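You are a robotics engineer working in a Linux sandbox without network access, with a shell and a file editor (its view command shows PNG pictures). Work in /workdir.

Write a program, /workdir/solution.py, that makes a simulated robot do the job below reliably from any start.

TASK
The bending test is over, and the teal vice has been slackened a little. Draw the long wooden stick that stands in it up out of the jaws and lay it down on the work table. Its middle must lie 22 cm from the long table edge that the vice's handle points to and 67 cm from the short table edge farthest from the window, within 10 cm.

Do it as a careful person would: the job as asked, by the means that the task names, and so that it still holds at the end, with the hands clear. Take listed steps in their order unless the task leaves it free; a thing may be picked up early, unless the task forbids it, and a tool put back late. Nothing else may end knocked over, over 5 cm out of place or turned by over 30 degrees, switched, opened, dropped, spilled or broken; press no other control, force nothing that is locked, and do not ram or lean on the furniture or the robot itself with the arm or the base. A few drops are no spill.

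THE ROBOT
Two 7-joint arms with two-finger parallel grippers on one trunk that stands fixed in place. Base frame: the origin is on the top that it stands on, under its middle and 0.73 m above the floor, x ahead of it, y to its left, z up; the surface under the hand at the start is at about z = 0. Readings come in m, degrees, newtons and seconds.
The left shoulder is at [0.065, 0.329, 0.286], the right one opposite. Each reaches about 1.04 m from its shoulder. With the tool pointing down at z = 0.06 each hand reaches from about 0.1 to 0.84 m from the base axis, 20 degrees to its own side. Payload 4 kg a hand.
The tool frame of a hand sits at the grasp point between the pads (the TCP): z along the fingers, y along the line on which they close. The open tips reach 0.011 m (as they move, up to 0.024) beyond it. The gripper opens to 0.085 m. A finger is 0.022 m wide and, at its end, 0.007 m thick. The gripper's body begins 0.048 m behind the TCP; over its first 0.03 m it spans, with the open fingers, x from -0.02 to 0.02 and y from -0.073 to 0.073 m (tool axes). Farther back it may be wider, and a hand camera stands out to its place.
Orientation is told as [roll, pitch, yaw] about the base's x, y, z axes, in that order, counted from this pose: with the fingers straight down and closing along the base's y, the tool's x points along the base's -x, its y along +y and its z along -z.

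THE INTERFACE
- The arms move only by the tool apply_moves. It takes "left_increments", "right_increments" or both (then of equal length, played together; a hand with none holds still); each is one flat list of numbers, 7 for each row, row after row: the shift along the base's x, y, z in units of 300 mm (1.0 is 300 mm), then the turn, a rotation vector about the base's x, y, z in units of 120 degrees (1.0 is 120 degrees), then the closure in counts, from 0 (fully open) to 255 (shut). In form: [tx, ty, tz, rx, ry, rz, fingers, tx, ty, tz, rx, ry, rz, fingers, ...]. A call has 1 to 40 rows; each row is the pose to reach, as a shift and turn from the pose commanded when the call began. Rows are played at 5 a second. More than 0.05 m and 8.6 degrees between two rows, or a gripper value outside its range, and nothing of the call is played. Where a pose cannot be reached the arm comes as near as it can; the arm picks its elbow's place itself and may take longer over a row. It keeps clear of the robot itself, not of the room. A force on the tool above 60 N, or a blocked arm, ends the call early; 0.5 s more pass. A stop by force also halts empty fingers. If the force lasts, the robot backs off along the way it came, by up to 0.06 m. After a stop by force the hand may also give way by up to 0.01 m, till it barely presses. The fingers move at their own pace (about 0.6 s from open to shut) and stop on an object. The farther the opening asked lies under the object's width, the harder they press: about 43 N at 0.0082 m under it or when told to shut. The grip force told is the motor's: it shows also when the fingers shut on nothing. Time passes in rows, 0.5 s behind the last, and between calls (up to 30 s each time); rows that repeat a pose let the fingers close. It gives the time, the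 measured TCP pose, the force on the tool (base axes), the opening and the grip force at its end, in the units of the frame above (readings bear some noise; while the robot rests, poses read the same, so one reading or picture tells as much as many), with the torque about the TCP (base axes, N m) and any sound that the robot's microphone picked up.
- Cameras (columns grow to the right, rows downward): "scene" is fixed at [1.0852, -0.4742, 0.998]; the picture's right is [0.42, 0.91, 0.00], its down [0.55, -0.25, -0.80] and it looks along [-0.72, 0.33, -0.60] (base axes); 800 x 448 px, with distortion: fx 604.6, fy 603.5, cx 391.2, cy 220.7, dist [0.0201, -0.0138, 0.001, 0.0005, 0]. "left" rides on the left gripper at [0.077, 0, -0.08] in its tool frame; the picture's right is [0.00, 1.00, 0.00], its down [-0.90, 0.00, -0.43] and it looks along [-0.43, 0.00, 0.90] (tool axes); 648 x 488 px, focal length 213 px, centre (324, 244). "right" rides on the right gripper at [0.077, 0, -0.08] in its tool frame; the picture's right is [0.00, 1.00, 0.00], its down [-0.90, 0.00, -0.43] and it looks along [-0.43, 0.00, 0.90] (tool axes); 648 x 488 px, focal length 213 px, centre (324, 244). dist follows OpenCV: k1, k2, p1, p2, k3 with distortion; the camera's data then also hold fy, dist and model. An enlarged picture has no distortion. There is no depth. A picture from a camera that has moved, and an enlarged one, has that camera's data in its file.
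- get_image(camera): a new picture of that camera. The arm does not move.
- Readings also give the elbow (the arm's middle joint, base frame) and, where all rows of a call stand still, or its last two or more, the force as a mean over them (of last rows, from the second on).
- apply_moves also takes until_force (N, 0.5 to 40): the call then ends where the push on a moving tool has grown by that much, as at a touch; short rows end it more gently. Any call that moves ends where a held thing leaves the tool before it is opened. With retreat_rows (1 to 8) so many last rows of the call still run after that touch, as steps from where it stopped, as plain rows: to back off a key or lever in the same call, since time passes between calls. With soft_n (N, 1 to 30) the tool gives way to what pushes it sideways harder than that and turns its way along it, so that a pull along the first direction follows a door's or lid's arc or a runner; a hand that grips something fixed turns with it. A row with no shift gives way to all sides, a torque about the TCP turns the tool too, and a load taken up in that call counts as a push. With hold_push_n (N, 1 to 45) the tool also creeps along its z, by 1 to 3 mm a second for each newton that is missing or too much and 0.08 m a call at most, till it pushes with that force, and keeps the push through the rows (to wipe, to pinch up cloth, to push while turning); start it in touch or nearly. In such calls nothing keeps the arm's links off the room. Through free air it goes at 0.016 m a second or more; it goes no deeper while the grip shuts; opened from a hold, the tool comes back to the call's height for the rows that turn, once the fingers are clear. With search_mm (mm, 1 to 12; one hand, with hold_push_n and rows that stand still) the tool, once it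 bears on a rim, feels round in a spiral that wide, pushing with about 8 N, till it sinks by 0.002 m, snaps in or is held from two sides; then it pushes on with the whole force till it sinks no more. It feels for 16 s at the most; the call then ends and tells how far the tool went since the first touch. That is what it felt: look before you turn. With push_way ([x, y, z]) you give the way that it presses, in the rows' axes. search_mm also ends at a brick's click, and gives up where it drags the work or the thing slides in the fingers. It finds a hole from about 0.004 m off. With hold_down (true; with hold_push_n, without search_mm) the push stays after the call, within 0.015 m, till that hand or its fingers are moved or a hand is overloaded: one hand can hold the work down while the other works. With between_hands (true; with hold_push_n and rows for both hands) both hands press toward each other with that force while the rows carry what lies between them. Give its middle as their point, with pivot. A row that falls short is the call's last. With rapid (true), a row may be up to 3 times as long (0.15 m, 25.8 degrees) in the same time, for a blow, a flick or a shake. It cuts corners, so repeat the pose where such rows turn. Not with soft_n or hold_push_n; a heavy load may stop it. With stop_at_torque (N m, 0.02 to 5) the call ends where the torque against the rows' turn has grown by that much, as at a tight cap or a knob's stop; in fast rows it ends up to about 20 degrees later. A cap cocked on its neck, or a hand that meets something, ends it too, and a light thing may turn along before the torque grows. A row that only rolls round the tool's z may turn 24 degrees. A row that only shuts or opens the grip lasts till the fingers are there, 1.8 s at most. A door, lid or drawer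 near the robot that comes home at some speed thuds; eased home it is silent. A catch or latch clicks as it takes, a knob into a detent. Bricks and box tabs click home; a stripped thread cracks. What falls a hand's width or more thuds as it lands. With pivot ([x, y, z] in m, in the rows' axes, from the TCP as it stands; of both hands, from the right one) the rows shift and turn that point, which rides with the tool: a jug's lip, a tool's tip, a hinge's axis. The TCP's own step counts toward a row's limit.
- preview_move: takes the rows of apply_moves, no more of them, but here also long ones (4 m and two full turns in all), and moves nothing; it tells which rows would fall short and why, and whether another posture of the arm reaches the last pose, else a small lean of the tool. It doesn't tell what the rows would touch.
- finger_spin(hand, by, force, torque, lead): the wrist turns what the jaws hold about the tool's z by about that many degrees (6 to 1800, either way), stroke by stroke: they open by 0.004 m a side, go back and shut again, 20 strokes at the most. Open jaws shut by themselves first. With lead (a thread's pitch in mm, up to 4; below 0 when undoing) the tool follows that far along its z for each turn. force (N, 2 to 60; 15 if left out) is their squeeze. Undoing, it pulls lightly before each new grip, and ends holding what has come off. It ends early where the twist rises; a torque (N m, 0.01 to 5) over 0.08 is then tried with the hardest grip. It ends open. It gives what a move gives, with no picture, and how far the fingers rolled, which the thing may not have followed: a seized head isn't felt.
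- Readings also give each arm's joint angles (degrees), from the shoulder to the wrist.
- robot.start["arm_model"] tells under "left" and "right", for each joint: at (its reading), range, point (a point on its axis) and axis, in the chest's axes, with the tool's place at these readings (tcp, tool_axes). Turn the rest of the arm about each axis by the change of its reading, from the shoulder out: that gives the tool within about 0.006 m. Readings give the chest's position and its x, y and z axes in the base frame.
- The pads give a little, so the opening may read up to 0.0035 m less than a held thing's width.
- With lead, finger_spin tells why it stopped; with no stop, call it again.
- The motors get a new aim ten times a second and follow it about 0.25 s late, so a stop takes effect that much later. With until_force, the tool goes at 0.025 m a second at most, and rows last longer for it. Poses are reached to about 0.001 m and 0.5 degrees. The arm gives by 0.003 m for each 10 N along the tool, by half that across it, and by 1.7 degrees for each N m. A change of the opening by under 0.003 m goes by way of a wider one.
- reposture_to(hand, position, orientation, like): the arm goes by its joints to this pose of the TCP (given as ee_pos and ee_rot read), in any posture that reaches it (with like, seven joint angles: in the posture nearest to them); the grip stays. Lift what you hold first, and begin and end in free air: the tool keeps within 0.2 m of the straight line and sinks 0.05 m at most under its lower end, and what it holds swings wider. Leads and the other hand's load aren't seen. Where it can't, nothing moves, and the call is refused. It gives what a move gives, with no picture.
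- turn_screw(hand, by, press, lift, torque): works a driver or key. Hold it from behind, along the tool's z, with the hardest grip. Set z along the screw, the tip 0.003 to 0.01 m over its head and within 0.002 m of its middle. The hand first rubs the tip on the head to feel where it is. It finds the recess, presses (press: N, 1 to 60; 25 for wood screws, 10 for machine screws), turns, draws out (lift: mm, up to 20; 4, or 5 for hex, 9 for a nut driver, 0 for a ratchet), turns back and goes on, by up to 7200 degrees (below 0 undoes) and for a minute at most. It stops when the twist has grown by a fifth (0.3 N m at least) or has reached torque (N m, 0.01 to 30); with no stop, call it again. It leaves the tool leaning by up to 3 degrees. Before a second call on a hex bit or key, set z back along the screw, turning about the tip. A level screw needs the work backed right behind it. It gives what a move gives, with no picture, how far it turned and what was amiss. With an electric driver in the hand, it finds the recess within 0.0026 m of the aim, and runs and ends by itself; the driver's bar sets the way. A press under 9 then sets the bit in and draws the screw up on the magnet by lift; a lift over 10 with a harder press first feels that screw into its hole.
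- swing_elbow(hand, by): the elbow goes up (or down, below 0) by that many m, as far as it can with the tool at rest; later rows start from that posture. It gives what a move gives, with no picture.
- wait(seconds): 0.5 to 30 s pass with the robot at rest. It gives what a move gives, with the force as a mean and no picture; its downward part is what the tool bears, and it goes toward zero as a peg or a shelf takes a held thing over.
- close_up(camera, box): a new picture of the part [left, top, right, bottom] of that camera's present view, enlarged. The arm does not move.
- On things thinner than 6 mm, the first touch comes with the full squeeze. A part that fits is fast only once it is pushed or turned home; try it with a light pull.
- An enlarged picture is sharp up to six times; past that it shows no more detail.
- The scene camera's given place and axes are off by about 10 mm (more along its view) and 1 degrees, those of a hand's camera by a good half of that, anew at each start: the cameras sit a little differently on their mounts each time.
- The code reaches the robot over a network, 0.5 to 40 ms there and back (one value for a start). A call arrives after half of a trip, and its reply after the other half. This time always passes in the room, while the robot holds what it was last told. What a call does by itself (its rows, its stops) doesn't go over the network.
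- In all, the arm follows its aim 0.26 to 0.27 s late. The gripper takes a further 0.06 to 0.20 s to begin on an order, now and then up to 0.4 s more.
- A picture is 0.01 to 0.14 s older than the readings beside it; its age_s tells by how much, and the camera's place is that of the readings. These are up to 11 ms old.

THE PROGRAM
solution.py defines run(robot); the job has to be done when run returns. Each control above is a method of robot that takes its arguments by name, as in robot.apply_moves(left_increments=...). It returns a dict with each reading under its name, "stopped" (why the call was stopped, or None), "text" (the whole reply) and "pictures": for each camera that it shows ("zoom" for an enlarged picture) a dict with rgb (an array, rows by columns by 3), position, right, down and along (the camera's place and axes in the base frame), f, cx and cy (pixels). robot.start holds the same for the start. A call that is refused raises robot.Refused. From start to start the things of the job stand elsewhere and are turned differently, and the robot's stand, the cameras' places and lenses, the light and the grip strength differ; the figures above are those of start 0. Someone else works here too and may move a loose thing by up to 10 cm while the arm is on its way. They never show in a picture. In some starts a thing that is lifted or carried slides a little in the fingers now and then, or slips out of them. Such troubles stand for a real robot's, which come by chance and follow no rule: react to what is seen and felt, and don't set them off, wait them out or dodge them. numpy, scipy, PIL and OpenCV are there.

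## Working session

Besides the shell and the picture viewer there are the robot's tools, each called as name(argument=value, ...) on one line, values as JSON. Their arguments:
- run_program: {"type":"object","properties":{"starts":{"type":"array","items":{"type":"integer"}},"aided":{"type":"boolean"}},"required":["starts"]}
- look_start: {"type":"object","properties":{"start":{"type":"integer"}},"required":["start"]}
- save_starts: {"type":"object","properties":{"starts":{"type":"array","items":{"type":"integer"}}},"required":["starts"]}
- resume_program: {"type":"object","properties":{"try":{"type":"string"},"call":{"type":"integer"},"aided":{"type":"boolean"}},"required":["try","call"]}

Start 0 reads:
time: 0.0
left_ee_pos: [0.3822, 0.3867, 0.4207]
left_ee_rot: [0.0, -0.1, 0.1]
left_force: [-0.7, 0.3, -0.5]
left_torque: [0.02, -0.01, 0.0]
left_opening: 0.0849
left_grip_force: 0.0
left_joint angles: [101.6, -29.5, 71.1, 85.4, 28.6, 103.2, 153.9]
left_elbow: [0.1102, 0.5245, 0.6557]
right_ee_pos: [0.459, 0.0248, 0.4206]
right_ee_rot: [0.0, 0.0, 0.0]
right_force: [-0.9, -0.5, 0.0]
right_torque: [0.0, -0.02, 0.01]
right_opening: 0.0852
right_grip_force: 0.0
right_joint angles: [41.4, 33.8, -0.1, 38.6, 0.1, 107.6, 138.5]
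right_elbow: [0.239, -0.1762, 0.6348]
chest position: [0.0001, 0.0002, 0.2859]
chest axes: [[1.0, 0.0, 0.0], [0.0, 1.0, 0.0], [0.0, 0.0, 1.0]]
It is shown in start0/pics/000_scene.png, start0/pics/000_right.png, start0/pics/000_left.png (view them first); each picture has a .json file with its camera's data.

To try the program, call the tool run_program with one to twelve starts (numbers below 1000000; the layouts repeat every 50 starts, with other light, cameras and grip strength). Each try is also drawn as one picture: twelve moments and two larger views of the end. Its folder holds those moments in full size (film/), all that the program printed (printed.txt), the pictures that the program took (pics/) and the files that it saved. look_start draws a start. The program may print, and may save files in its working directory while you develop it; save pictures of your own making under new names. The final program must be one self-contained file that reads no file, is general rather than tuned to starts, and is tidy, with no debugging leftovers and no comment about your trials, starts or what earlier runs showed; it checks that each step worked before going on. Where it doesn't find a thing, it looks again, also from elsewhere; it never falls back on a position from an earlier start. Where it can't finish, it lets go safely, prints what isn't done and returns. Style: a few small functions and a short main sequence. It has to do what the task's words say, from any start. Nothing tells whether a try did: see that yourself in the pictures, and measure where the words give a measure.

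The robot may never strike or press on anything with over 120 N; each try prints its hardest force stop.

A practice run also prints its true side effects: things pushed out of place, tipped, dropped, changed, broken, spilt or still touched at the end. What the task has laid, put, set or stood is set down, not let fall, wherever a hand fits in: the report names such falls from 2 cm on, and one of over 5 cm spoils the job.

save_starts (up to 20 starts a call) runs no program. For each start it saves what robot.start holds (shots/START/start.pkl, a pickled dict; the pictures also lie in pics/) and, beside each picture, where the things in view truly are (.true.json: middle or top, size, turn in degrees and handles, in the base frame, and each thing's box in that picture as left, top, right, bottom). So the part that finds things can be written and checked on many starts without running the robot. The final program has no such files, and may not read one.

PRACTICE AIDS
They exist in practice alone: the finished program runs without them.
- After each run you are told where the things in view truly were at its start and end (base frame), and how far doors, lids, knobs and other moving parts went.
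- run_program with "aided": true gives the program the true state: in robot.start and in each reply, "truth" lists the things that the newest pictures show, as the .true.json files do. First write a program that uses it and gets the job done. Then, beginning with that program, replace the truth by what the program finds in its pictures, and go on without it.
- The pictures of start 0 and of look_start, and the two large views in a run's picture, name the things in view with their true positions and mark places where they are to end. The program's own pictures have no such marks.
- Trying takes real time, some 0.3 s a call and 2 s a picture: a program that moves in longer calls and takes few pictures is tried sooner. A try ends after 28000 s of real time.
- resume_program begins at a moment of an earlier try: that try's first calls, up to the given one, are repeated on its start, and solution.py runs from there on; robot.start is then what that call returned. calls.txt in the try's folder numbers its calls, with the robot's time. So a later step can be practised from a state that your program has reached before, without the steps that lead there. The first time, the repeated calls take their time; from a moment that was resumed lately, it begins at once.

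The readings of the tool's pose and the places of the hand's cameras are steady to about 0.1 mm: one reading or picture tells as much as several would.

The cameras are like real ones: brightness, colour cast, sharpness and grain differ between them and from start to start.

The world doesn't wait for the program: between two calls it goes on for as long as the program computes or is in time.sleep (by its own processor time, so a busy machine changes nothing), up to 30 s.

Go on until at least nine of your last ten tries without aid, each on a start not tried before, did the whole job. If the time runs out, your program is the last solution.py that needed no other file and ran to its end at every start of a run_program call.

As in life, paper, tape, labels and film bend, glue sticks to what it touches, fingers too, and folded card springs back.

```bash
cd /workdir; ls -laR . | head -50; for f in start0/pics/*.json; do echo $f; cat $f; echo; done
```

```text
.:
total 16
drwxr-xr-x  4 agent agent 4096 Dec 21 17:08 .
drwxr-xr-x 22 root  root  4096 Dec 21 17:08 ..
drwxr-xr-x  2 agent agent 4096 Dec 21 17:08 pics
drwxr-xr-x  3 agent agent 4096 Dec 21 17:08 start0

./pics:
total 8
drwxr-xr-x 2 agent agent 4096 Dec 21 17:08 .
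drwxr-xr-x 4 agent agent 4096 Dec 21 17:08 ..

./start0:
total 12
drwxr-xr-x 3 agent agent 4096 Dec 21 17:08 .
drwxr-xr-x 4 agent agent 4096 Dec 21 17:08 ..
drwxr-xr-x 2 agent agent 4096 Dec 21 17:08 pics

./start0/pics:
total 1380
drwxr-xr-x 2 agent agent   4096 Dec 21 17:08 .
drwxr-xr-x 3 agent agent   4096 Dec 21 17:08 ..
-rw-r--r-- 1 agent agent    194 Jan  1  1970 000_left.json
-rw-r--r-- 1 agent agent 426119 Jan  1  1970 000_left.png
-rw-r--r-- 1 agent agent    197 Jan  1  1970 000_right.json
-rw-r--r-- 1 agent agent 441784 Jan  1  1970 000_right.png
-rw-r--r-- 1 agent agent    273 Jan  1  1970 000_scene.json
-rw-r--r-- 1 agent agent 518302 Jan  1  1970 000_scene.png
start0/pics/000_left.json
{"position": [0.3056, 0.3862, 0.4996], "right": [-0.0, 1.0, -0.0003], "down": [0.9026, 0.0001, 0.4304], "along": [0.4304, -0.0003, -0.9026], "f": 212.7, "cx": 324.0, "cy": 244.0, "age_s": 0.047}
start0/pics/000_right.json
{"position": [0.3824, 0.0247, 0.4997], "right": [0.0006, 1.0, -0.0002], "down": [0.9031, -0.0004, 0.4294], "along": [0.4294, -0.0004, -0.9031], "f": 212.7, "cx": 324.0, "cy": 244.0, "age_s": 0.016}
start0/pics/000_scene.json
{"position": [1.0852, -0.4742, 0.998], "right": [0.4182, 0.9084, 0.0], "down": [0.5483, -0.2524, -0.7973], "along": [-0.7242, 0.3334, -0.6036], "f": 604.6, "cx": 391.2, "cy": 220.7, "fy": 603.5, "dist": [0.0201, -0.0138, 0.001, 0.0005, 0], "model": "radial", "age_s": 0.08}
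```

View /workdir/start0/pics/000_scene.png

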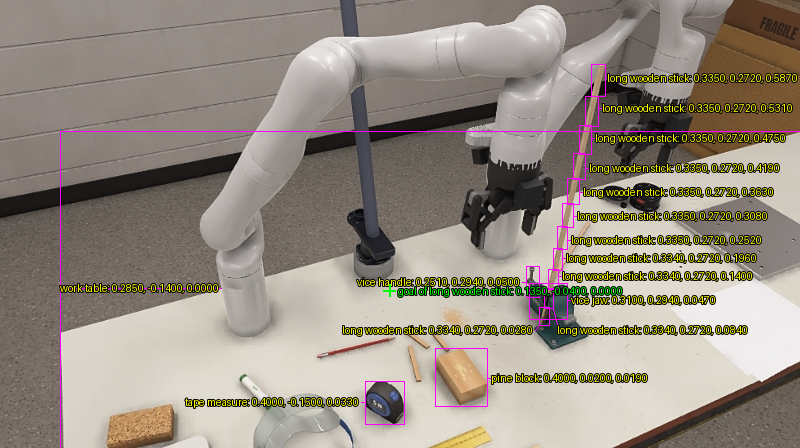

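View /workdir/start0/pics/000_right.png

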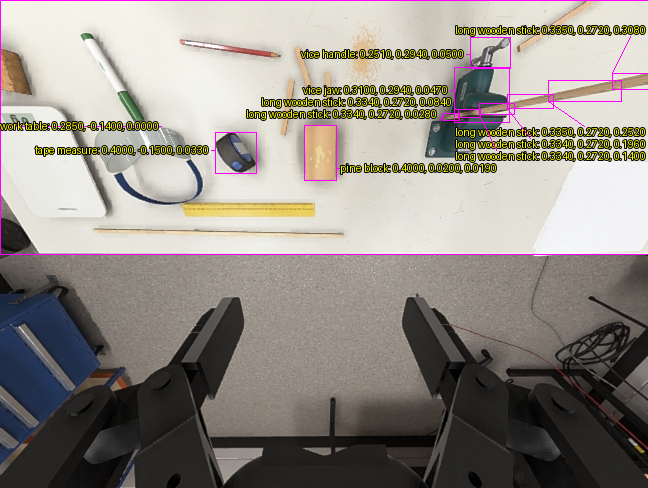

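View /workdir/start0/pics/000_left.png

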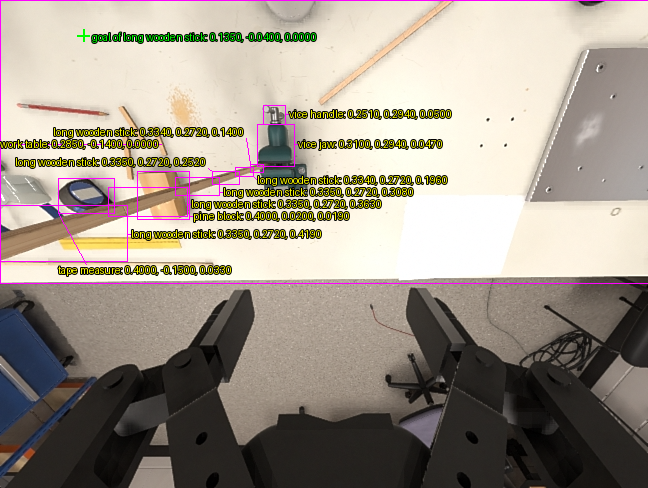

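save_starts(starts=[0,1,2,3,4,5,6,7,8,9,10,11,12,13,14,15,16,17,18,19])

```text
shots/0: start.pkl, pics/000_scene.true.json, pics/000_right.true.json, pics/000_left.true.json
shots/1: start.pkl, pics/000_scene.true.json, pics/000_right.true.json, pics/000_left.true.json
shots/2: start.pkl, pics/000_scene.true.json, pics/000_right.true.json, pics/000_left.true.json
shots/3: start.pkl, pics/000_scene.true.json, pics/000_right.true.json, pics/000_left.true.json
shots/4: start.pkl, pics/000_scene.true.json, pics/000_right.true.json, pics/000_left.true.json
shots/5: start.pkl, pics/000_scene.true.json, pics/000_right.true.json, pics/000_left.true.json
shots/6: start.pkl, pics/000_scene.true.json, pics/000_right.true.json, pics/000_left.true.json
shots/7: start.pkl, pics/000_scene.true.json, pics/000_right.true.json, pics/000_left.true.json
shots/8: start.pkl, pics/000_scene.true.json, pics/000_right.true.json, pics/000_left.true.json
shots/9: start.pkl, pics/000_scene.true.json, pics/000_right.true.json, pics/000_left.true.json
shots/10: start.pkl, pics/000_scene.true.json, pics/000_right.true.json, pics/000_left.true.json
shots/11: start.pkl, pics/000_scene.true.json, pics/000_right.true.json, pics/000_left.true.json
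shots/12: start.pkl, pics/000_scene.true.json, pics/000_right.true.json, pics/000_left.true.json
shots/13: start.pkl, pics/000_scene.true.json, pics/000_right.true.json, pics/000_left.true.json
shots/14: start.pkl, pics/000_scene.true.json, pics/000_right.true.json, pics/000_left.true.json
shots/15: start.pkl, pics/000_scene.true.json, pics/000_right.true.json, pics/000_left.true.json
shots/16: start.pkl, pics/000_scene.true.json, pics/000_right.true.json, pics/000_left.true.json
shots/17: start.pkl, pics/000_scene.true.json, pics/000_right.true.json, pics/000_left.true.json
shots/18: start.pkl, pics/000_scene.true.json, pics/000_right.true.json, pics/000_left.true.json
shots/19: start.pkl, pics/000_scene.true.json, pics/000_right.true.json, pics/000_left.true.json
```

look_start(start=1)

```text
time: 0.0
left_ee_pos: [0.3507, 0.415, 0.421]
left_ee_rot: [0.0, -0.1, 0.0]
left_force: [0.3, 0.5, -0.4]
left_torque: [0.01, -0.01, 0.0]
left_opening: 0.085
left_grip_force: 0.1
left_joint angles: [-112.3, -7.6, -82.6, 85.6, -7.6, 95.3, -150.9]
left_elbow: [0.0733, 0.2695, 0.7035]
right_ee_pos: [0.3736, 0.042, 0.4549]
right_ee_rot: [0.0, -0.1, 0.1]
right_force: [-0.3, 0.3, -1.0]
right_torque: [0.02, 0.03, 0.04]
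right_opening: 0.0849
right_grip_force: 0.1
right_joint angles: [51.1, 26.7, 3.0, 44.3, -1.4, 109.0, 131.2]
right_elbow: [0.1823, -0.1833, 0.6634]
chest position: [-0.0001, -0.0001, 0.2858]
chest axes: [[1.0, 0.0, 0.0], [0.0, 1.0, 0.0], [0.0, 0.0, 1.0]]
pictures: runs/002_start1/pics/000_scene.png, runs/002_start1/pics/000_right.png, runs/002_start1/pics/000_left.png
```

```bash
cd /workdir; ls shots/0 shots/0/pics; cat shots/0/pics/000_scene.true.json; echo; python3 -c "
import pickle
s=pickle.load(open('shots/0/start.pkl','rb'))
for k,v in s.items():
    if k=='pictures':
        for c,p in v.items(): print(c,{a:(b if a!='rgb' else b.shape) for a,b in p.items()})
    else: print(k,repr(v))
"; nproc; python3 -V; python3 -c "import cv2,scipy,numpy;print(cv2.__version__,scipy.__version__,numpy.__version__)"; pip list 2>/dev/null
```

```text
shots/0:
pics
start.pkl

shots/0/pics:
000_left.json
000_left.png
000_left.true.json
000_right.json
000_right.png
000_right.true.json
000_scene.json
000_scene.png
000_scene.true.json
{"time_s": 0.0, "things": [{"name": "long wooden stick", "centre": [0.335, 0.272, 0.308], "size": [0.006, 0.01, 0.056], "yaw": 0.0, "tilt": 0, "foot_top_z": [0.28, 0.335], "box": [562, 203, 573, 227]}, {"name": "work table", "top": [0.285, -0.14, 0.0], "size": [0.68, 1.1], "yaw": 0.0, "box": [60, 131, 804, 451]}, {"name": "long wooden stick", "centre": [0.335, 0.272, 0.419], "moves": "turns", "axis": [0.0, 1.0, 0.0], "pivot": [0.335, 0.272, 0.391], "now": -0.0, "shut_open": [0.0, 100.0], "box": [573, 153, 585, 179]}, {"name": "long wooden stick", "centre": [0.335, 0.272, 0.475], "moves": "turns", "axis": [0.0, 1.0, 0.0], "pivot": [0.335, 0.272, 0.447], "now": -0.0, "shut_open": [0.0, 100.0], "box": [579, 125, 591, 154]}, {"name": "long wooden stick", "centre":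 [0.335, 0.272, 0.363], "moves": "turns", "axis": [0.0, 1.0, 0.0], "pivot": [0.335, 0.272, 0.335], "now": -0.0, "shut_open": [0.0, 100.0], "box": [567, 178, 579, 204]}, {"name": "long wooden stick", "centre": [0.335, 0.272, 0.531], "moves": "turns", "axis": [0.0, 1.0, 0.0], "pivot": [0.335, 0.272, 0.503], "now": -0.0, "shut_open": [0.0, 100.0], "box": [585, 96, 598, 126]}, {"name": "long wooden stick", "centre": [0.335, 0.272, 0.587], "moves": "turns", "axis": [0.0, 1.0, 0.0], "pivot": [0.335, 0.272, 0.559], "now": 0.0, "shut_open": [0.0, 100.0], "box": [591, 64, 605, 96]}, {"name": "long wooden stick", "centre": [0.335, 0.272, 0.252], "moves": "turns", "axis": [0.0, 1.0, 0.0], "pivot": [0.335, 0.272, 0.28], "now": 0.0, "shut_open": [0.0, 100.0], "box": [557, 226, 567, 249]}, {"name": "long wooden stick", "centre": [0.334, 0.272, 0.196], "moves": "turns", "axis": [0.0, 1.0, 0.0], "pivot": [0.335, 0.272, 0.224], "now": 0.0, "shut_open": [0.0, 100.0], "box": [553, 248, 562, 270]}, {"name": "long wooden stick", "centre": [0.334, 0.272, 0.14], "moves": "turns", "axis": [0.0, 1.0, 0.0], "pivot": [0.334, 0.272, 0.168], "now": 0.0, "shut_open": [0.0, 100.0], "box": [548, 269, 558, 289]}, {"name": "long wooden stick", "centre": [0.334, 0.272, 0.084], "moves": "turns", "axis": [0.0, 1.0, 0.0], "pivot": [0.334, 0.272, 0.112], "now": 0.0, "shut_open": [0.0, 100.0], "box": [544, 288, 553, 308]}, {"name": "vice jaw", "centre": [0.31, 0.294, 0.047], "moves": "slides", "axis": [-1.0, 0.0, 0.0], "now": 0.0065, "shut_open": [0.0, 0.036], "box": [529, 283, 567, 319]}, {"name": "vice handle", "centre": [0.251, 0.294, 0.05], "handles": [[0.247, 0.297, 0.02]], "moves": "turns", "axis": [-1.0, 0.0, 0.0], "pivot": [0.265, 0.294, 0.05], "now": 780.0, "shut_open": [0.0, 4368.0], "box": [526, 266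, 539, 297]}, {"name": "pine block", "centre": [0.4, 0.02, 0.019], "size": [0.1, 0.06, 0.038], "yaw": 0.0, "tilt": 0, "foot_top_z": [0.0, 0.038], "box": [435, 348, 487, 406]}, {"name": "long wooden stick", "centre": [0.334, 0.272, 0.028], "moves": "turns", "axis": [0.0, 1.0, 0.0], "pivot": [0.334, 0.272, 0.056], "now": 0.0, "shut_open": [0.0, 100.0], "box": [539, 307, 549, 325]}, {"name": "tape measure", "centre": [0.4, -0.15, 0.033], "size": [0.072, 0.032, 0.067], "yaw": 30.0, "tilt": 1, "foot_top_z": [0.0, 0.067], "box": [365, 381, 404, 424]}]}
stopped None
text 'time: 0.0\nleft_ee_pos: [0.3822, 0.3867, 0.4207]\nleft_ee_rot: [0.0, -0.1, 0.1]\nleft_force: [-0.7, 0.3, -0.5]\nleft_torque: [0.02, -0.01, 0.0]\nleft_opening: 0.0849\nleft_grip_force: 0.0\nleft_joint angles: [101.6, -29.5, 71.1, 85.4, 28.6, 103.2, 153.9]\nleft_elbow: [0.1102, 0.5245, 0.6557]\nright_ee_pos: [0.459, 0.0248, 0.4206]\nright_ee_rot: [0.0, 0.0, 0.0]\nright_force: [-0.9, -0.5, 0.0]\nright_torque: [0.0, -0.02, 0.01]\nright_opening: 0.0852\nright_grip_force: 0.0\nright_joint angles: [41.4, 33.8, -0.1, 38.6, 0.1, 107.6, 138.5]\nright_elbow: [0.239, -0.1762, 0.6348]\nchest position: [0.0001, 0.0002, 0.2859]\nchest axes: [[1.0, 0.0, 0.0], [0.0, 1.0, 0.0], [0.0, 0.0, 1.0]]'
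time 0.0
left_ee_pos [0.3822, 0.3867, 0.4207]
left_ee_rot [0.0, -0.1, 0.1]
left_force [-0.7, 0.3, -0.5]
left_torque [0.02, -0.01, 0.0]
left_opening 0.0849
left_grip_force 0.0
left_joint angles [101.6, -29.5, 71.1, 85.4, 28.6, 103.2, 153.9]
left_elbow [0.1102, 0.5245, 0.6557]
right_ee_pos [0.459, 0.0248, 0.4206]
right_ee_rot [0.0, 0.0, 0.0]
right_force [-0.9, -0.5, 0.0]
right_torque [0.0, -0.02, 0.01]
right_opening 0.0852
right_grip_force 0.0
right_joint angles [41.4, 33.8, -0.1, 38.6, 0.1, 107.6, 138.5]
right_elbow [0.239, -0.1762, 0.6348]
chest position [0.0001, 0.0002, 0.2859]
chest axes [[1.0, 0.0, 0.0], [0.0, 1.0, 0.0], [0.0, 0.0, 1.0]]
scene {'position': array([ 1.0852, -0.4742,  0.998 ]), 'right': array([0.4182, 0.9084, 0.    ]), 'down': array([ 0.5483, -0.2524, -0.7973]), 'along': array([-0.7242,  0.3334, -0.6036]), 'f': 604.6, 'cx': 391.2, 'cy': 220.7, 'fy': 603.5, 'dist': array([ 0.0201, -0.0138,  0.001 ,  0.0005,  0.    ]), 'model': 'radial', 'age_s': 0.08, 'rgb': (448, 800, 3)}
right {'position': array([0.3824, 0.0247, 0.4997]), 'right': array([ 6.e-04,  1.e+00, -2.e-04]), 'down': array([ 9.031e-01, -4.000e-04,  4.294e-01]), 'along': array([ 4.294e-01, -4.000e-04, -9.031e-01]), 'f': 212.7, 'cx': 324.0, 'cy': 244.0, 'age_s': 0.016, 'rgb': (488, 648, 3)}
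left {'position': array([0.3056, 0.3862, 0.4996]), 'right': array([-0.e+00,  1.e+00, -3.e-04]), 'down': array([9.026e-01, 1.000e-04, 4.304e-01]), 'along': array([ 4.304e-01, -3.000e-04, -9.026e-01]), 'f': 212.7, 'cx': 324.0, 'cy': 244.0, 'age_s': 0.047, 'rgb': (488, 648, 3)}
arm_model {'left': {'at': [101.64, -29.53, 71.06, 85.36, 28.64, 103.22, 153.93], 'range': [[-175.0, 175.0], [-126.0, 126.0], [-175.0, 175.0], [2.0, 145.0], [-175.0, 175.0], [-117.0, 117.0], [-175.0, 175.0]], 'point': [[0.06, 0.33, -0.1283], [0.0653, 0.3289, 0.0], [0.0924, 0.4292, 0.1831], [0.1103, 0.526, 0.3691], [0.2895, 0.4323, 0.42], [0.3821, 0.3869, 0.4443], [0.3822, 0.3867, 0.2769]], 'axis': [[0.0, 0.0, -1.0], [0.9794, -0.2018, 0.0], [0.0995, 0.4827, 0.8701], [0.484, 0.7405, -0.4662], [0.8746, -0.4269, 0.2298], [0.4386, 0.8987, 0.0004], [0.0013, -0.0002, -1.0]], 'slides': [False, False, False, False, False, False, False], 'tcp': [0.3824, 0.3867, 0.1348], 'tool_axes': [[-1.0, -0.0009, -0.0013], [-0.0009, 1.0, -0.0002], [0.0013, -0.0002, -1.0]]}, 'right': {'at': [41.43, 33.84, -0.15, 38.6, 0.08, 107.55, 138.47], 'range': [[-175.0, 175.0], [-126.0, 126.0], [-175.0, 175.0], [2.0, 145.0], [-175.0, 175.0], [-117.0, 117.0], [-175.0, 175.0]], 'point': [[0.06, -0.33, -0.1283], [0.0636, -0.334, 0.0], [0.1556, -0.2613, 0.1748], [0.2392, -0.179, 0.3495], [0.3837, -0.0425, 0.4124], [0.4592, 0.0246, 0.4444], [0.4591, 0.0248, 0.2769]], 'axis': [[0.0, 0.0, 1.0], [-0.6618, 0.7497, 0.0], [-0.4175, -0.3685, -0.8306], [-0.6634, 0.7483, 0.0014], [-0.7137, -0.6321, -0.3017], [-0.663, 0.7486, 0.0001], [0.0, -0.0001, 1.0]], 'slides': [False, False, False, False, False, False, False], 'tcp': [0.4591, 0.0248, 0.1349], 'tool_axes': [[-1.0, 0.0, 0.0], [0.0, 1.0, 0.0001], [0.0, 0.0001, -1.0]]}}
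2
Python 3.13.15
4.12.0 1.16.1 2.3.5
```

View /workdir/runs/002_start1/pics/000_scene.png

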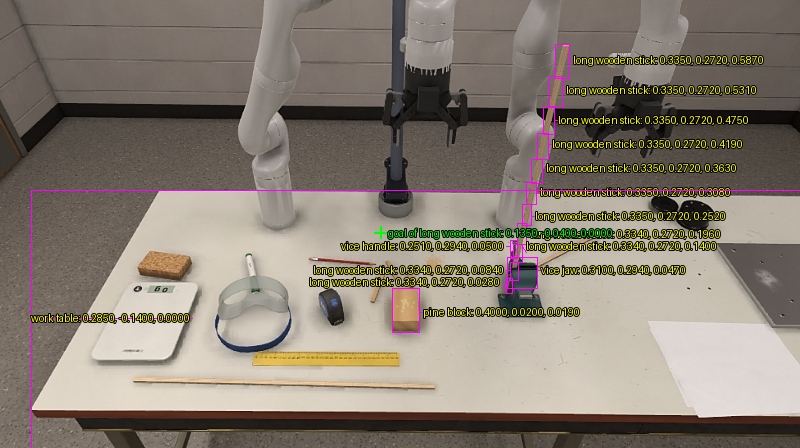

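```bash
cd /workdir; cat > summ.py <<'E'
import json,pickle,sys,glob,numpy as np
for i in map(int,sys.argv[1:]):
    s=pickle.load(open(f'shots/{i}/start.pkl','rb'))
    th=[]
    for c in ('scene','left','right'):
        th+=json.load(open(f'shots/{i}/pics/000_{c}.true.json'))['things']
    seen={}
    for t in th:
        seen[(t['name'],tuple(t.get('centre',t.get('top'))))]=t
    print('==',i,'L',s['left_ee_pos'],s['left_ee_rot'],'R',s['right_ee_pos'],s['right_ee_rot'],'cam',s['pictures']['scene']['position'],s['pictures']['scene']['f'], 'sh',s['arm_model']['left']['point'][0],s['arm_model']['right']['point'][0])
    st=sorted([t for t in seen.values() if t['name'].startswith('long')],key=lambda t:t['centre'][2])
    print('  stick',len(st),st[0]['centre'],st[-1]['centre'],[(t['size'],t['yaw'],t['tilt']) for t in st if 'size' in t])
    for t in seen.values():
        if not t['name'].startswith('long'): print('  ',t['name'],t.get('centre',t.get('top')),t.get('size'),t.get('yaw'),t.get('axis'),t.get('now'))
E
python3 summ.py $(seq 0 19)
python3 - <<'E'
from PIL import Image
for k in range(2):
    im=Image.new('RGB',(1600,448*5//1))
    for j in range(10):
        im.paste(Image.open(f'/workdir/shots/{k*10+j}/pics/000_scene.png'),((j%2)*800,(j//2)*448))
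    im.save(f'/workdir/pics/m{k}.png')
E
```

```text
== 0 L [0.3822, 0.3867, 0.4207] [0.0, -0.1, 0.1] R [0.459, 0.0248, 0.4206] [0.0, 0.0, 0.0] cam [ 1.0852 -0.4742  0.998 ] 604.6 sh [0.06, 0.33, -0.1283] [0.06, -0.33, -0.1283]
  stick 11 [0.334, 0.272, 0.028] [0.335, 0.272, 0.587] [([0.006, 0.01, 0.056], 0.0, 0)]
   work table [0.285, -0.14, 0.0] [0.68, 1.1] 0.0 None None
   vice jaw [0.31, 0.294, 0.047] None None [-1.0, 0.0, 0.0] 0.0065
   vice handle [0.251, 0.294, 0.05] None None [-1.0, 0.0, 0.0] 780.0
   pine block [0.4, 0.02, 0.019] [0.1, 0.06, 0.038] 0.0 None None
   tape measure [0.4, -0.15, 0.033] [0.072, 0.032, 0.067] 30.0 None None
== 1 L [0.3507, 0.415, 0.421] [0.0, -0.1, 0.0] R [0.3736, 0.042, 0.4549] [0.0, -0.1, 0.1] cam [ 1.1805 -0.0109  0.9377] 514.8 sh [0.06, 0.33, -0.1283] [0.06, -0.33, -0.1283]
  stick 11 [0.334, 0.272, 0.028] [0.335, 0.272, 0.587] [([0.006, 0.01, 0.056], 0.0, 0)]
   work table [0.285, -0.14, 0.0] [0.68, 1.1] 0.0 None None
   vice jaw [0.31, 0.294, 0.047] None None [-1.0, 0.0, 0.0] 0.0065
   vice handle [0.251, 0.294, 0.05] None None [-1.0, 0.0, 0.0] 780.0
   short wooden stick [0.255, 0.335, 0.003] None None [-0.84, -0.54, 0.0] -0.0
   pine block [0.4, 0.02, 0.019] [0.1, 0.06, 0.038] 0.0 None None
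== 2 L [0.2843, 0.3614, 0.4857] [0.0, 0.0, 0.0] R [0.4558, 0.0599, 0.4208] [0.0, 0.0, 0.0] cam [0.7799 0.333  1.165 ] 463.5 sh [0.06, 0.33, -0.1283] [0.06, -0.33, -0.1283]
  stick 10 [0.284, 0.272, 0.084] [0.285, 0.272, 0.587] [([0.006, 0.01, 0.056], 0.0, 0)]
   work table [0.235, -0.14, 0.0] [0.68, 1.1] 0.0 None None
   pine block [0.35, 0.02, 0.019] [0.1, 0.06, 0.038] 0.0 None None
   spare wooden stick [0.541, 0.049, 0.003] None None [1.0, -0.02, 0.0] -0.0
   spare wooden stick [0.539, -0.006, 0.003] None None [1.0, -0.02, 0.0] -0.0
   spare wooden stick [0.538, -0.062, 0.003] None None [1.0, -0.02, 0.0] -0.0
   vice jaw [0.26, 0.294, 0.047] None None [-1.0, 0.0, 0.0] 0.0065
== 3 L [0.2961, 0.3518, 0.4742] [0.0, 0.0, 0.0] R [0.374, 0.0388, 0.4514] [0.0, -0.1, 0.1] cam [1.0891 0.1739 1.0192] 479.7 sh [0.06, 0.33, -0.1283] [0.06, -0.33, -0.1283]
  stick 11 [0.334, 0.322, 0.028] [0.335, 0.322, 0.587] [([0.006, 0.01, 0.056], 0.0, 0)]
   work table [0.285, -0.09, 0.0] [0.68, 1.1] 0.0 None None
   vice handle [0.251, 0.344, 0.05] None None [-1.0, 0.0, 0.0] 780.0
   vice jaw [0.31, 0.344, 0.047] None None [-1.0, 0.0, 0.0] 0.0065
   pine block [0.4, 0.07, 0.019] [0.1, 0.06, 0.038] 0.0 None None
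   tape measure [0.4, -0.1, 0.033] [0.072, 0.032, 0.067] 30.0 None None
== 4 L [0.3087, 0.4474, 0.4205] [0.0, 0.0, 0.0] R [0.4545, 0.0693, 0.4205] [0.0, 0.0, 0.0] cam [0.8337 0.4222 1.1404] 462.4 sh [0.06, 0.33, -0.1283] [0.06, -0.33, -0.1283]
  stick 11 [0.334, 0.322, 0.028] [0.335, 0.322, 0.587] [([0.006, 0.01, 0.056], 0.0, 0)]
   work table [0.285, -0.09, 0.0] [0.68, 1.1] 0.0 None None
   vice jaw [0.31, 0.344, 0.047] None None [-1.0, 0.0, 0.0] 0.0065
   vice handle [0.251, 0.344, 0.05] None None [-1.0, 0.0, 0.0] 780.0
   pine block [0.4, 0.07, 0.019] [0.1, 0.06, 0.038] 0.0 None None
   short wooden stick [0.317, 0.451, 0.003] None None [-0.84, -0.54, 0.0] -0.0
== 5 L [0.2389, 0.2908, 0.5036] [0.0, 0.0, 0.0] R [0.4576, 0.046, 0.4208] [0.1, 0.0, -0.1] cam [ 1.139  -0.0472  1.003 ] 522.8 sh [0.06, 0.33, -0.1283] [0.06, -0.33, -0.1283]
  stick 10 [0.334, 0.272, 0.084] [0.335, 0.272, 0.587] [([0.006, 0.01, 0.056], 0.0, 0)]
   work table [0.285, -0.14, 0.0] [0.68, 1.1] 0.0 None None
   pine block [0.4, 0.02, 0.019] [0.1, 0.06, 0.038] 0.0 None None
   spare wooden stick [0.591, 0.049, 0.003] None None [1.0, -0.02, 0.0] -0.0
   tape measure [0.4, -0.15, 0.033] [0.072, 0.032, 0.067] 30.0 None None
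   spare wooden stick [0.589, -0.006, 0.003] None None [1.0, -0.02, 0.0] -0.0
   stick offcut [0.32, -0.045, 0.003] [0.095, 0.01, 0.006] -15.0 None None
== 6 L [0.2726, 0.2592, 0.4788] [0.0, 0.0, 0.0] R [0.4598, 0.0145, 0.4208] [0.0, 0.0, 0.0] cam [1.1166 0.8356 1.0322] 580.1 sh [0.06, 0.33, -0.1283] [0.06, -0.33, -0.1283]
  stick 10 [0.334, 0.272, 0.084] [0.335, 0.272, 0.587] [([0.006, 0.01, 0.056], 0.0, 0)]
   work table [0.285, -0.14, 0.0] [0.68, 1.1] 0.0 None None
   pine block [0.4, 0.02, 0.019] [0.1, 0.06, 0.038] 0.0 None None
   tape measure [0.4, -0.15, 0.033] [0.072, 0.032, 0.067] 30.0 None None
   vice handle [0.251, 0.294, 0.05] None None [-1.0, 0.0, 0.0] 780.0
   vice jaw [0.31, 0.294, 0.047] None None [-1.0, 0.0, 0.0] 0.0065
   spare wooden stick [0.589, -0.006, 0.003] None None [1.0, -0.02, 0.0] -0.0
== 7 L [0.2649, 0.376, 0.5042] [0.0, 0.0, 0.0] R [0.4546, 0.0703, 0.4207] [0.0, 0.0, 0.0] cam [1.2019 0.0955 0.8766] 488.1 sh [0.06, 0.33, -0.1283] [0.06, -0.33, -0.1283]
  stick 10 [0.334, 0.272, 0.084] [0.335, 0.272, 0.587] [([0.006, 0.01, 0.056], 0.0, 0)]
   work table [0.285, -0.14, 0.0] [0.68, 1.1] 0.0 None None
   pine block [0.4, 0.02, 0.019] [0.1, 0.06, 0.038] 0.0 None None
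   spare wooden stick [0.591, 0.049, 0.003] None None [1.0, -0.02, 0.0] -0.0
   spare wooden stick [0.589, -0.006, 0.003] None None [1.0, -0.02, 0.0] -0.0
== 8 L [0.3279, 0.4333, 0.4487] [0.0, 0.0, 0.0] R [0.3707, 0.0639, 0.421] [0.1, 0.0, 0.0] cam [0.8037 0.47   1.0539] 440.4 sh [0.06, 0.33, -0.1283] [0.06, -0.33, -0.1283]
  stick 10 [0.284, 0.272, 0.084] [0.285, 0.272, 0.587] [([0.006, 0.01, 0.056], 0.0, 0)]
   work table [0.235, -0.14, 0.0] [0.68, 1.1] 0.0 None None
   pine block [0.35, 0.02, 0.019] [0.1, 0.06, 0.038] 0.0 None None
   vice jaw [0.26, 0.294, 0.047] None None [-1.0, 0.0, 0.0] 0.0065
   stick offcut [0.24, 0.035, 0.003] [0.055, 0.01, 0.006] 5.0 None None
   vice handle [0.201, 0.294, 0.05] None None [-1.0, 0.0, 0.0] 780.0
   stick offcut [0.27, -0.045, 0.003] [0.095, 0.01, 0.006] -15.0 None None
== 9 L [0.2714, 0.2605, 0.4553] [0.0, 0.0, 0.0] R [0.3761, -0.0044, 0.4839] [0.0, 0.0, 0.0] cam [0.9588 0.5017 0.9282] 464.7 sh [0.06, 0.33, -0.1283] [0.06, -0.33, -0.1283]
  stick 11 [0.334, 0.272, 0.028] [0.335, 0.272, 0.587] [([0.006, 0.01, 0.056], 0.0, 0)]
   work table [0.285, -0.14, 0.0] [0.68, 1.1] 0.0 None None
   vice handle [0.251, 0.294, 0.05] None None [-1.0, 0.0, 0.0] 780.0
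   vice jaw [0.31, 0.294, 0.047] None None [-1.0, 0.0, 0.0] 0.0065
== 10 L [0.2976, 0.4546, 0.4916] [0.0, 0.0, 0.0] R [0.4583, 0.0371, 0.4208] [0.0, 0.0, 0.0] cam [1.0834 0.5308 1.3711] 604.6 sh [0.06, 0.33, -0.1283] [0.06, -0.33, -0.1283]
  stick 10 [0.334, 0.322, 0.084] [0.335, 0.322, 0.587] [([0.006, 0.01, 0.056], 0.0, 0)]
   work table [0.285, -0.09, 0.0] [0.68, 1.1] 0.0 None None
   pine block [0.4, 0.07, 0.019] [0.1, 0.06, 0.038] 0.0 None None
   tape measure [0.4, -0.1, 0.033] [0.072, 0.032, 0.067] 30.0 None None
   spare wooden stick [0.589, 0.044, 0.003] None None [1.0, -0.02, 0.0] -0.0
   spare wooden stick [0.588, -0.012, 0.003] None None [1.0, -0.02, 0.0] -0.0
   stick offcut [0.32, 0.005, 0.003] [0.095, 0.01, 0.006] -15.0 None None
== 11 L [0.4426, 0.4449, 0.4207] [0.0, 0.0, 0.0] R [0.4596, 0.0126, 0.4205] [0.0, 0.0, 0.0] cam [0.9741 0.4885 0.9169] 422.3 sh [0.06, 0.33, -0.1283] [0.06, -0.33, -0.1283]
  stick 10 [0.334, 0.272, 0.084] [0.335, 0.272, 0.587] [([0.006, 0.01, 0.056], 0.0, 0)]
   work table [0.285, -0.14, 0.0] [0.68, 1.1] 0.0 None None
   pine block [0.4, 0.02, 0.019] [0.1, 0.06, 0.038] 0.0 None None
   vice jaw [0.31, 0.294, 0.047] None None [-1.0, 0.0, 0.0] 0.0065
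   tape measure [0.4, -0.15, 0.033] [0.072, 0.032, 0.067] 30.0 None None
   spare wooden stick [0.589, -0.006, 0.003] None None [1.0, -0.02, 0.0] -0.0
   spare wooden stick [0.591, 0.049, 0.003] None None [1.0, -0.02, 0.0] -0.0
== 12 L [0.3027, 0.3464, 0.4569] [0.0, 0.0, 0.0] R [0.4554, 0.0626, 0.4205] [0.1, 0.0, -0.1] cam [0.9129 0.4741 1.0017] 432.1 sh [0.06, 0.33, -0.1283] [0.06, -0.33, -0.1283]
  stick 11 [0.334, 0.272, 0.028] [0.335, 0.272, 0.587] [([0.006, 0.01, 0.056], 0.0, 0)]
   work table [0.285, -0.14, 0.0] [0.68, 1.1] 0.0 None None
   pine block [0.4, 0.02, 0.019] [0.1, 0.06, 0.038] 0.0 None None
   vice jaw [0.31, 0.294, 0.047] None None [-1.0, 0.0, 0.0] 0.0065
   vice handle [0.251, 0.294, 0.05] None None [-1.0, 0.0, 0.0] 780.0
   spare wooden stick [0.591, 0.049, 0.003] None None [1.0, -0.02, 0.0] -0.0
== 13 L [0.2626, 0.2694, 0.5235] [0.0, 0.0, 0.0] R [0.4594, 0.0182, 0.4209] [0.0, 0.0, 0.0] cam [ 1.223  -0.0808  0.8846] 535.4 sh [0.06, 0.33, -0.1283] [0.06, -0.33, -0.1283]
  stick 10 [0.334, 0.272, 0.084] [0.335, 0.272, 0.587] [([0.006, 0.01, 0.056], 0.0, 0)]
   work table [0.285, -0.14, 0.0] [0.68, 1.1] 0.0 None None
   pine block [0.4, 0.02, 0.019] [0.1, 0.06, 0.038] 0.0 None None
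   tape measure [0.4, -0.15, 0.033] [0.072, 0.032, 0.067] 30.0 None None
   spare wooden stick [0.589, -0.006, 0.003] None None [1.0, -0.02, 0.0] -0.0
   spare wooden stick [0.591, 0.049, 0.003] None None [1.0, -0.02, 0.0] -0.0
   spare wooden stick [0.588, -0.062, 0.003] None None [1.0, -0.02, 0.0] -0.0
== 14 L [0.3268, 0.4343, 0.4812] [0.0, 0.0, 0.0] R [0.372, 0.0538, 0.4621] [0.0, -0.1, 0.1] cam [ 1.1756 -0.1755  0.9425] 559.6 sh [0.06, 0.33, -0.1283] [0.06, -0.33, -0.1283]
  stick 10 [0.334, 0.272, 0.084] [0.335, 0.272, 0.587] [([0.006, 0.01, 0.056], 0.0, 0)]
   work table [0.285, -0.14, 0.0] [0.68, 1.1] 0.0 None None
   pine block [0.4, 0.02, 0.019] [0.1, 0.06, 0.038] 0.0 None None
== 15 L [0.261, 0.2708, 0.4846] [0.0, 0.0, 0.0] R [0.3761, -0.0062, 0.4804] [0.0, 0.0, 0.0] cam [1.4895 0.1904 1.0532] 604.6 sh [0.06, 0.33, -0.1283] [0.06, -0.33, -0.1283]
  stick 10 [0.334, 0.272, 0.084] [0.335, 0.272, 0.587] [([0.006, 0.01, 0.056], 0.0, 0)]
   work table [0.285, -0.14, 0.0] [0.68, 1.1] 0.0 None None
   vice handle [0.251, 0.294, 0.05] None None [-1.0, 0.0, 0.0] 780.0
   vice jaw [0.31, 0.294, 0.047] None None [-1.0, 0.0, 0.0] 0.0065
== 16 L [0.3969, 0.5129, 0.4206] [0.0, 0.0, 0.0] R [0.4541, 0.0703, 0.4209] [0.0, 0.0, 0.0] cam [0.9916 0.7582 1.2773] 599.0 sh [0.06, 0.33, -0.1283] [0.06, -0.33, -0.1283]
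  stick 10 [0.334, 0.322, 0.084] [0.335, 0.322, 0.587] [([0.006, 0.01, 0.056], 0.0, 0)]
   work table [0.285, -0.09, 0.0] [0.68, 1.1] 0.0 None None
   pine block [0.4, 0.07, 0.019] [0.1, 0.06, 0.038] 0.0 None None
   vice jaw [0.31, 0.344, 0.047] None None [-1.0, 0.0, 0.0] 0.0065
   tape measure [0.4, -0.1, 0.033] [0.072, 0.032, 0.067] 30.0 None None
   vice handle [0.251, 0.344, 0.05] None None [-1.0, 0.0, 0.0] 780.0
   spare wooden stick [0.589, 0.044, 0.003] None None [1.0, -0.02, 0.0] -0.0
== 17 L [0.344, 0.4208, 0.4583] [0.0, 0.0, 0.0] R [0.3703, 0.0666, 0.4212] [0.1, -0.1, 0.0] cam [ 0.8024 -1.2363  1.1014] 604.6 sh [0.06, 0.33, -0.1283] [0.06, -0.33, -0.1283]
  stick 10 [0.334, 0.322, 0.084] [0.335, 0.322, 0.587] [([0.006, 0.01, 0.056], 0.0, 0)]
   work table [0.285, -0.09, 0.0] [0.68, 1.1] 0.0 None None
   pine block [0.4, 0.07, 0.019] [0.1, 0.06, 0.038] 0.0 None None
   vice jaw [0.31, 0.344, 0.047] None None [-1.0, 0.0, 0.0] 0.0065
   stick offcut [0.32, 0.005, 0.003] [0.095, 0.01, 0.006] -15.0 None None
   stick offcut [0.29, 0.085, 0.003] [0.055, 0.01, 0.006] 5.0 None None
   tape measure [0.4, -0.1, 0.033] [0.072, 0.032, 0.067] 30.0 None None
== 18 L [0.2718, 0.2602, 0.4591] [0.0, 0.0, 0.0] R [0.4543, 0.0694, 0.4206] [0.0, -0.1, 0.1] cam [1.0614 0.0671 1.0709] 493.6 sh [0.06, 0.33, -0.1283] [0.06, -0.33, -0.1283]
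  stick 11 [0.334, 0.272, 0.028] [0.335, 0.272, 0.587] [([0.006, 0.01, 0.056], 0.0, 0)]
   work table [0.285, -0.14, 0.0] [0.68, 1.1] 0.0 None None
   pine block [0.4, 0.02, 0.019] [0.1, 0.06, 0.038] 0.0 None None
   vice handle [0.251, 0.294, 0.05] None None [-1.0, 0.0, 0.0] 780.0
   vice jaw [0.31, 0.294, 0.047] None None [-1.0, 0.0, 0.0] 0.0065
   spare wooden stick [0.591, 0.049, 0.003] None None [1.0, -0.02, 0.0] -0.0
== 19 L [0.3666, 0.4012, 0.4205] [0.0, 0.0, 0.0] R [0.3749, 0.0319, 0.468] [0.0, 0.0, 0.0] cam [-0.3777  1.0125  1.0825] 604.6 sh [0.06, 0.33, -0.1283] [0.06, -0.33, -0.1283]
  stick 11 [0.334, 0.272, 0.028] [0.335, 0.272, 0.587] [([0.006, 0.01, 0.056], 0.0, 0)]
   work table [0.285, -0.14, 0.0] [0.68, 1.1] 0.0 None None
   vice jaw [0.31, 0.294, 0.047] None None [-1.0, 0.0, 0.0] 0.0065
   vice handle [0.251, 0.294, 0.05] None None [-1.0, 0.0, 0.0] 780.0
   pine block [0.4, 0.02, 0.019] [0.1, 0.06, 0.038] 0.0 None None
```

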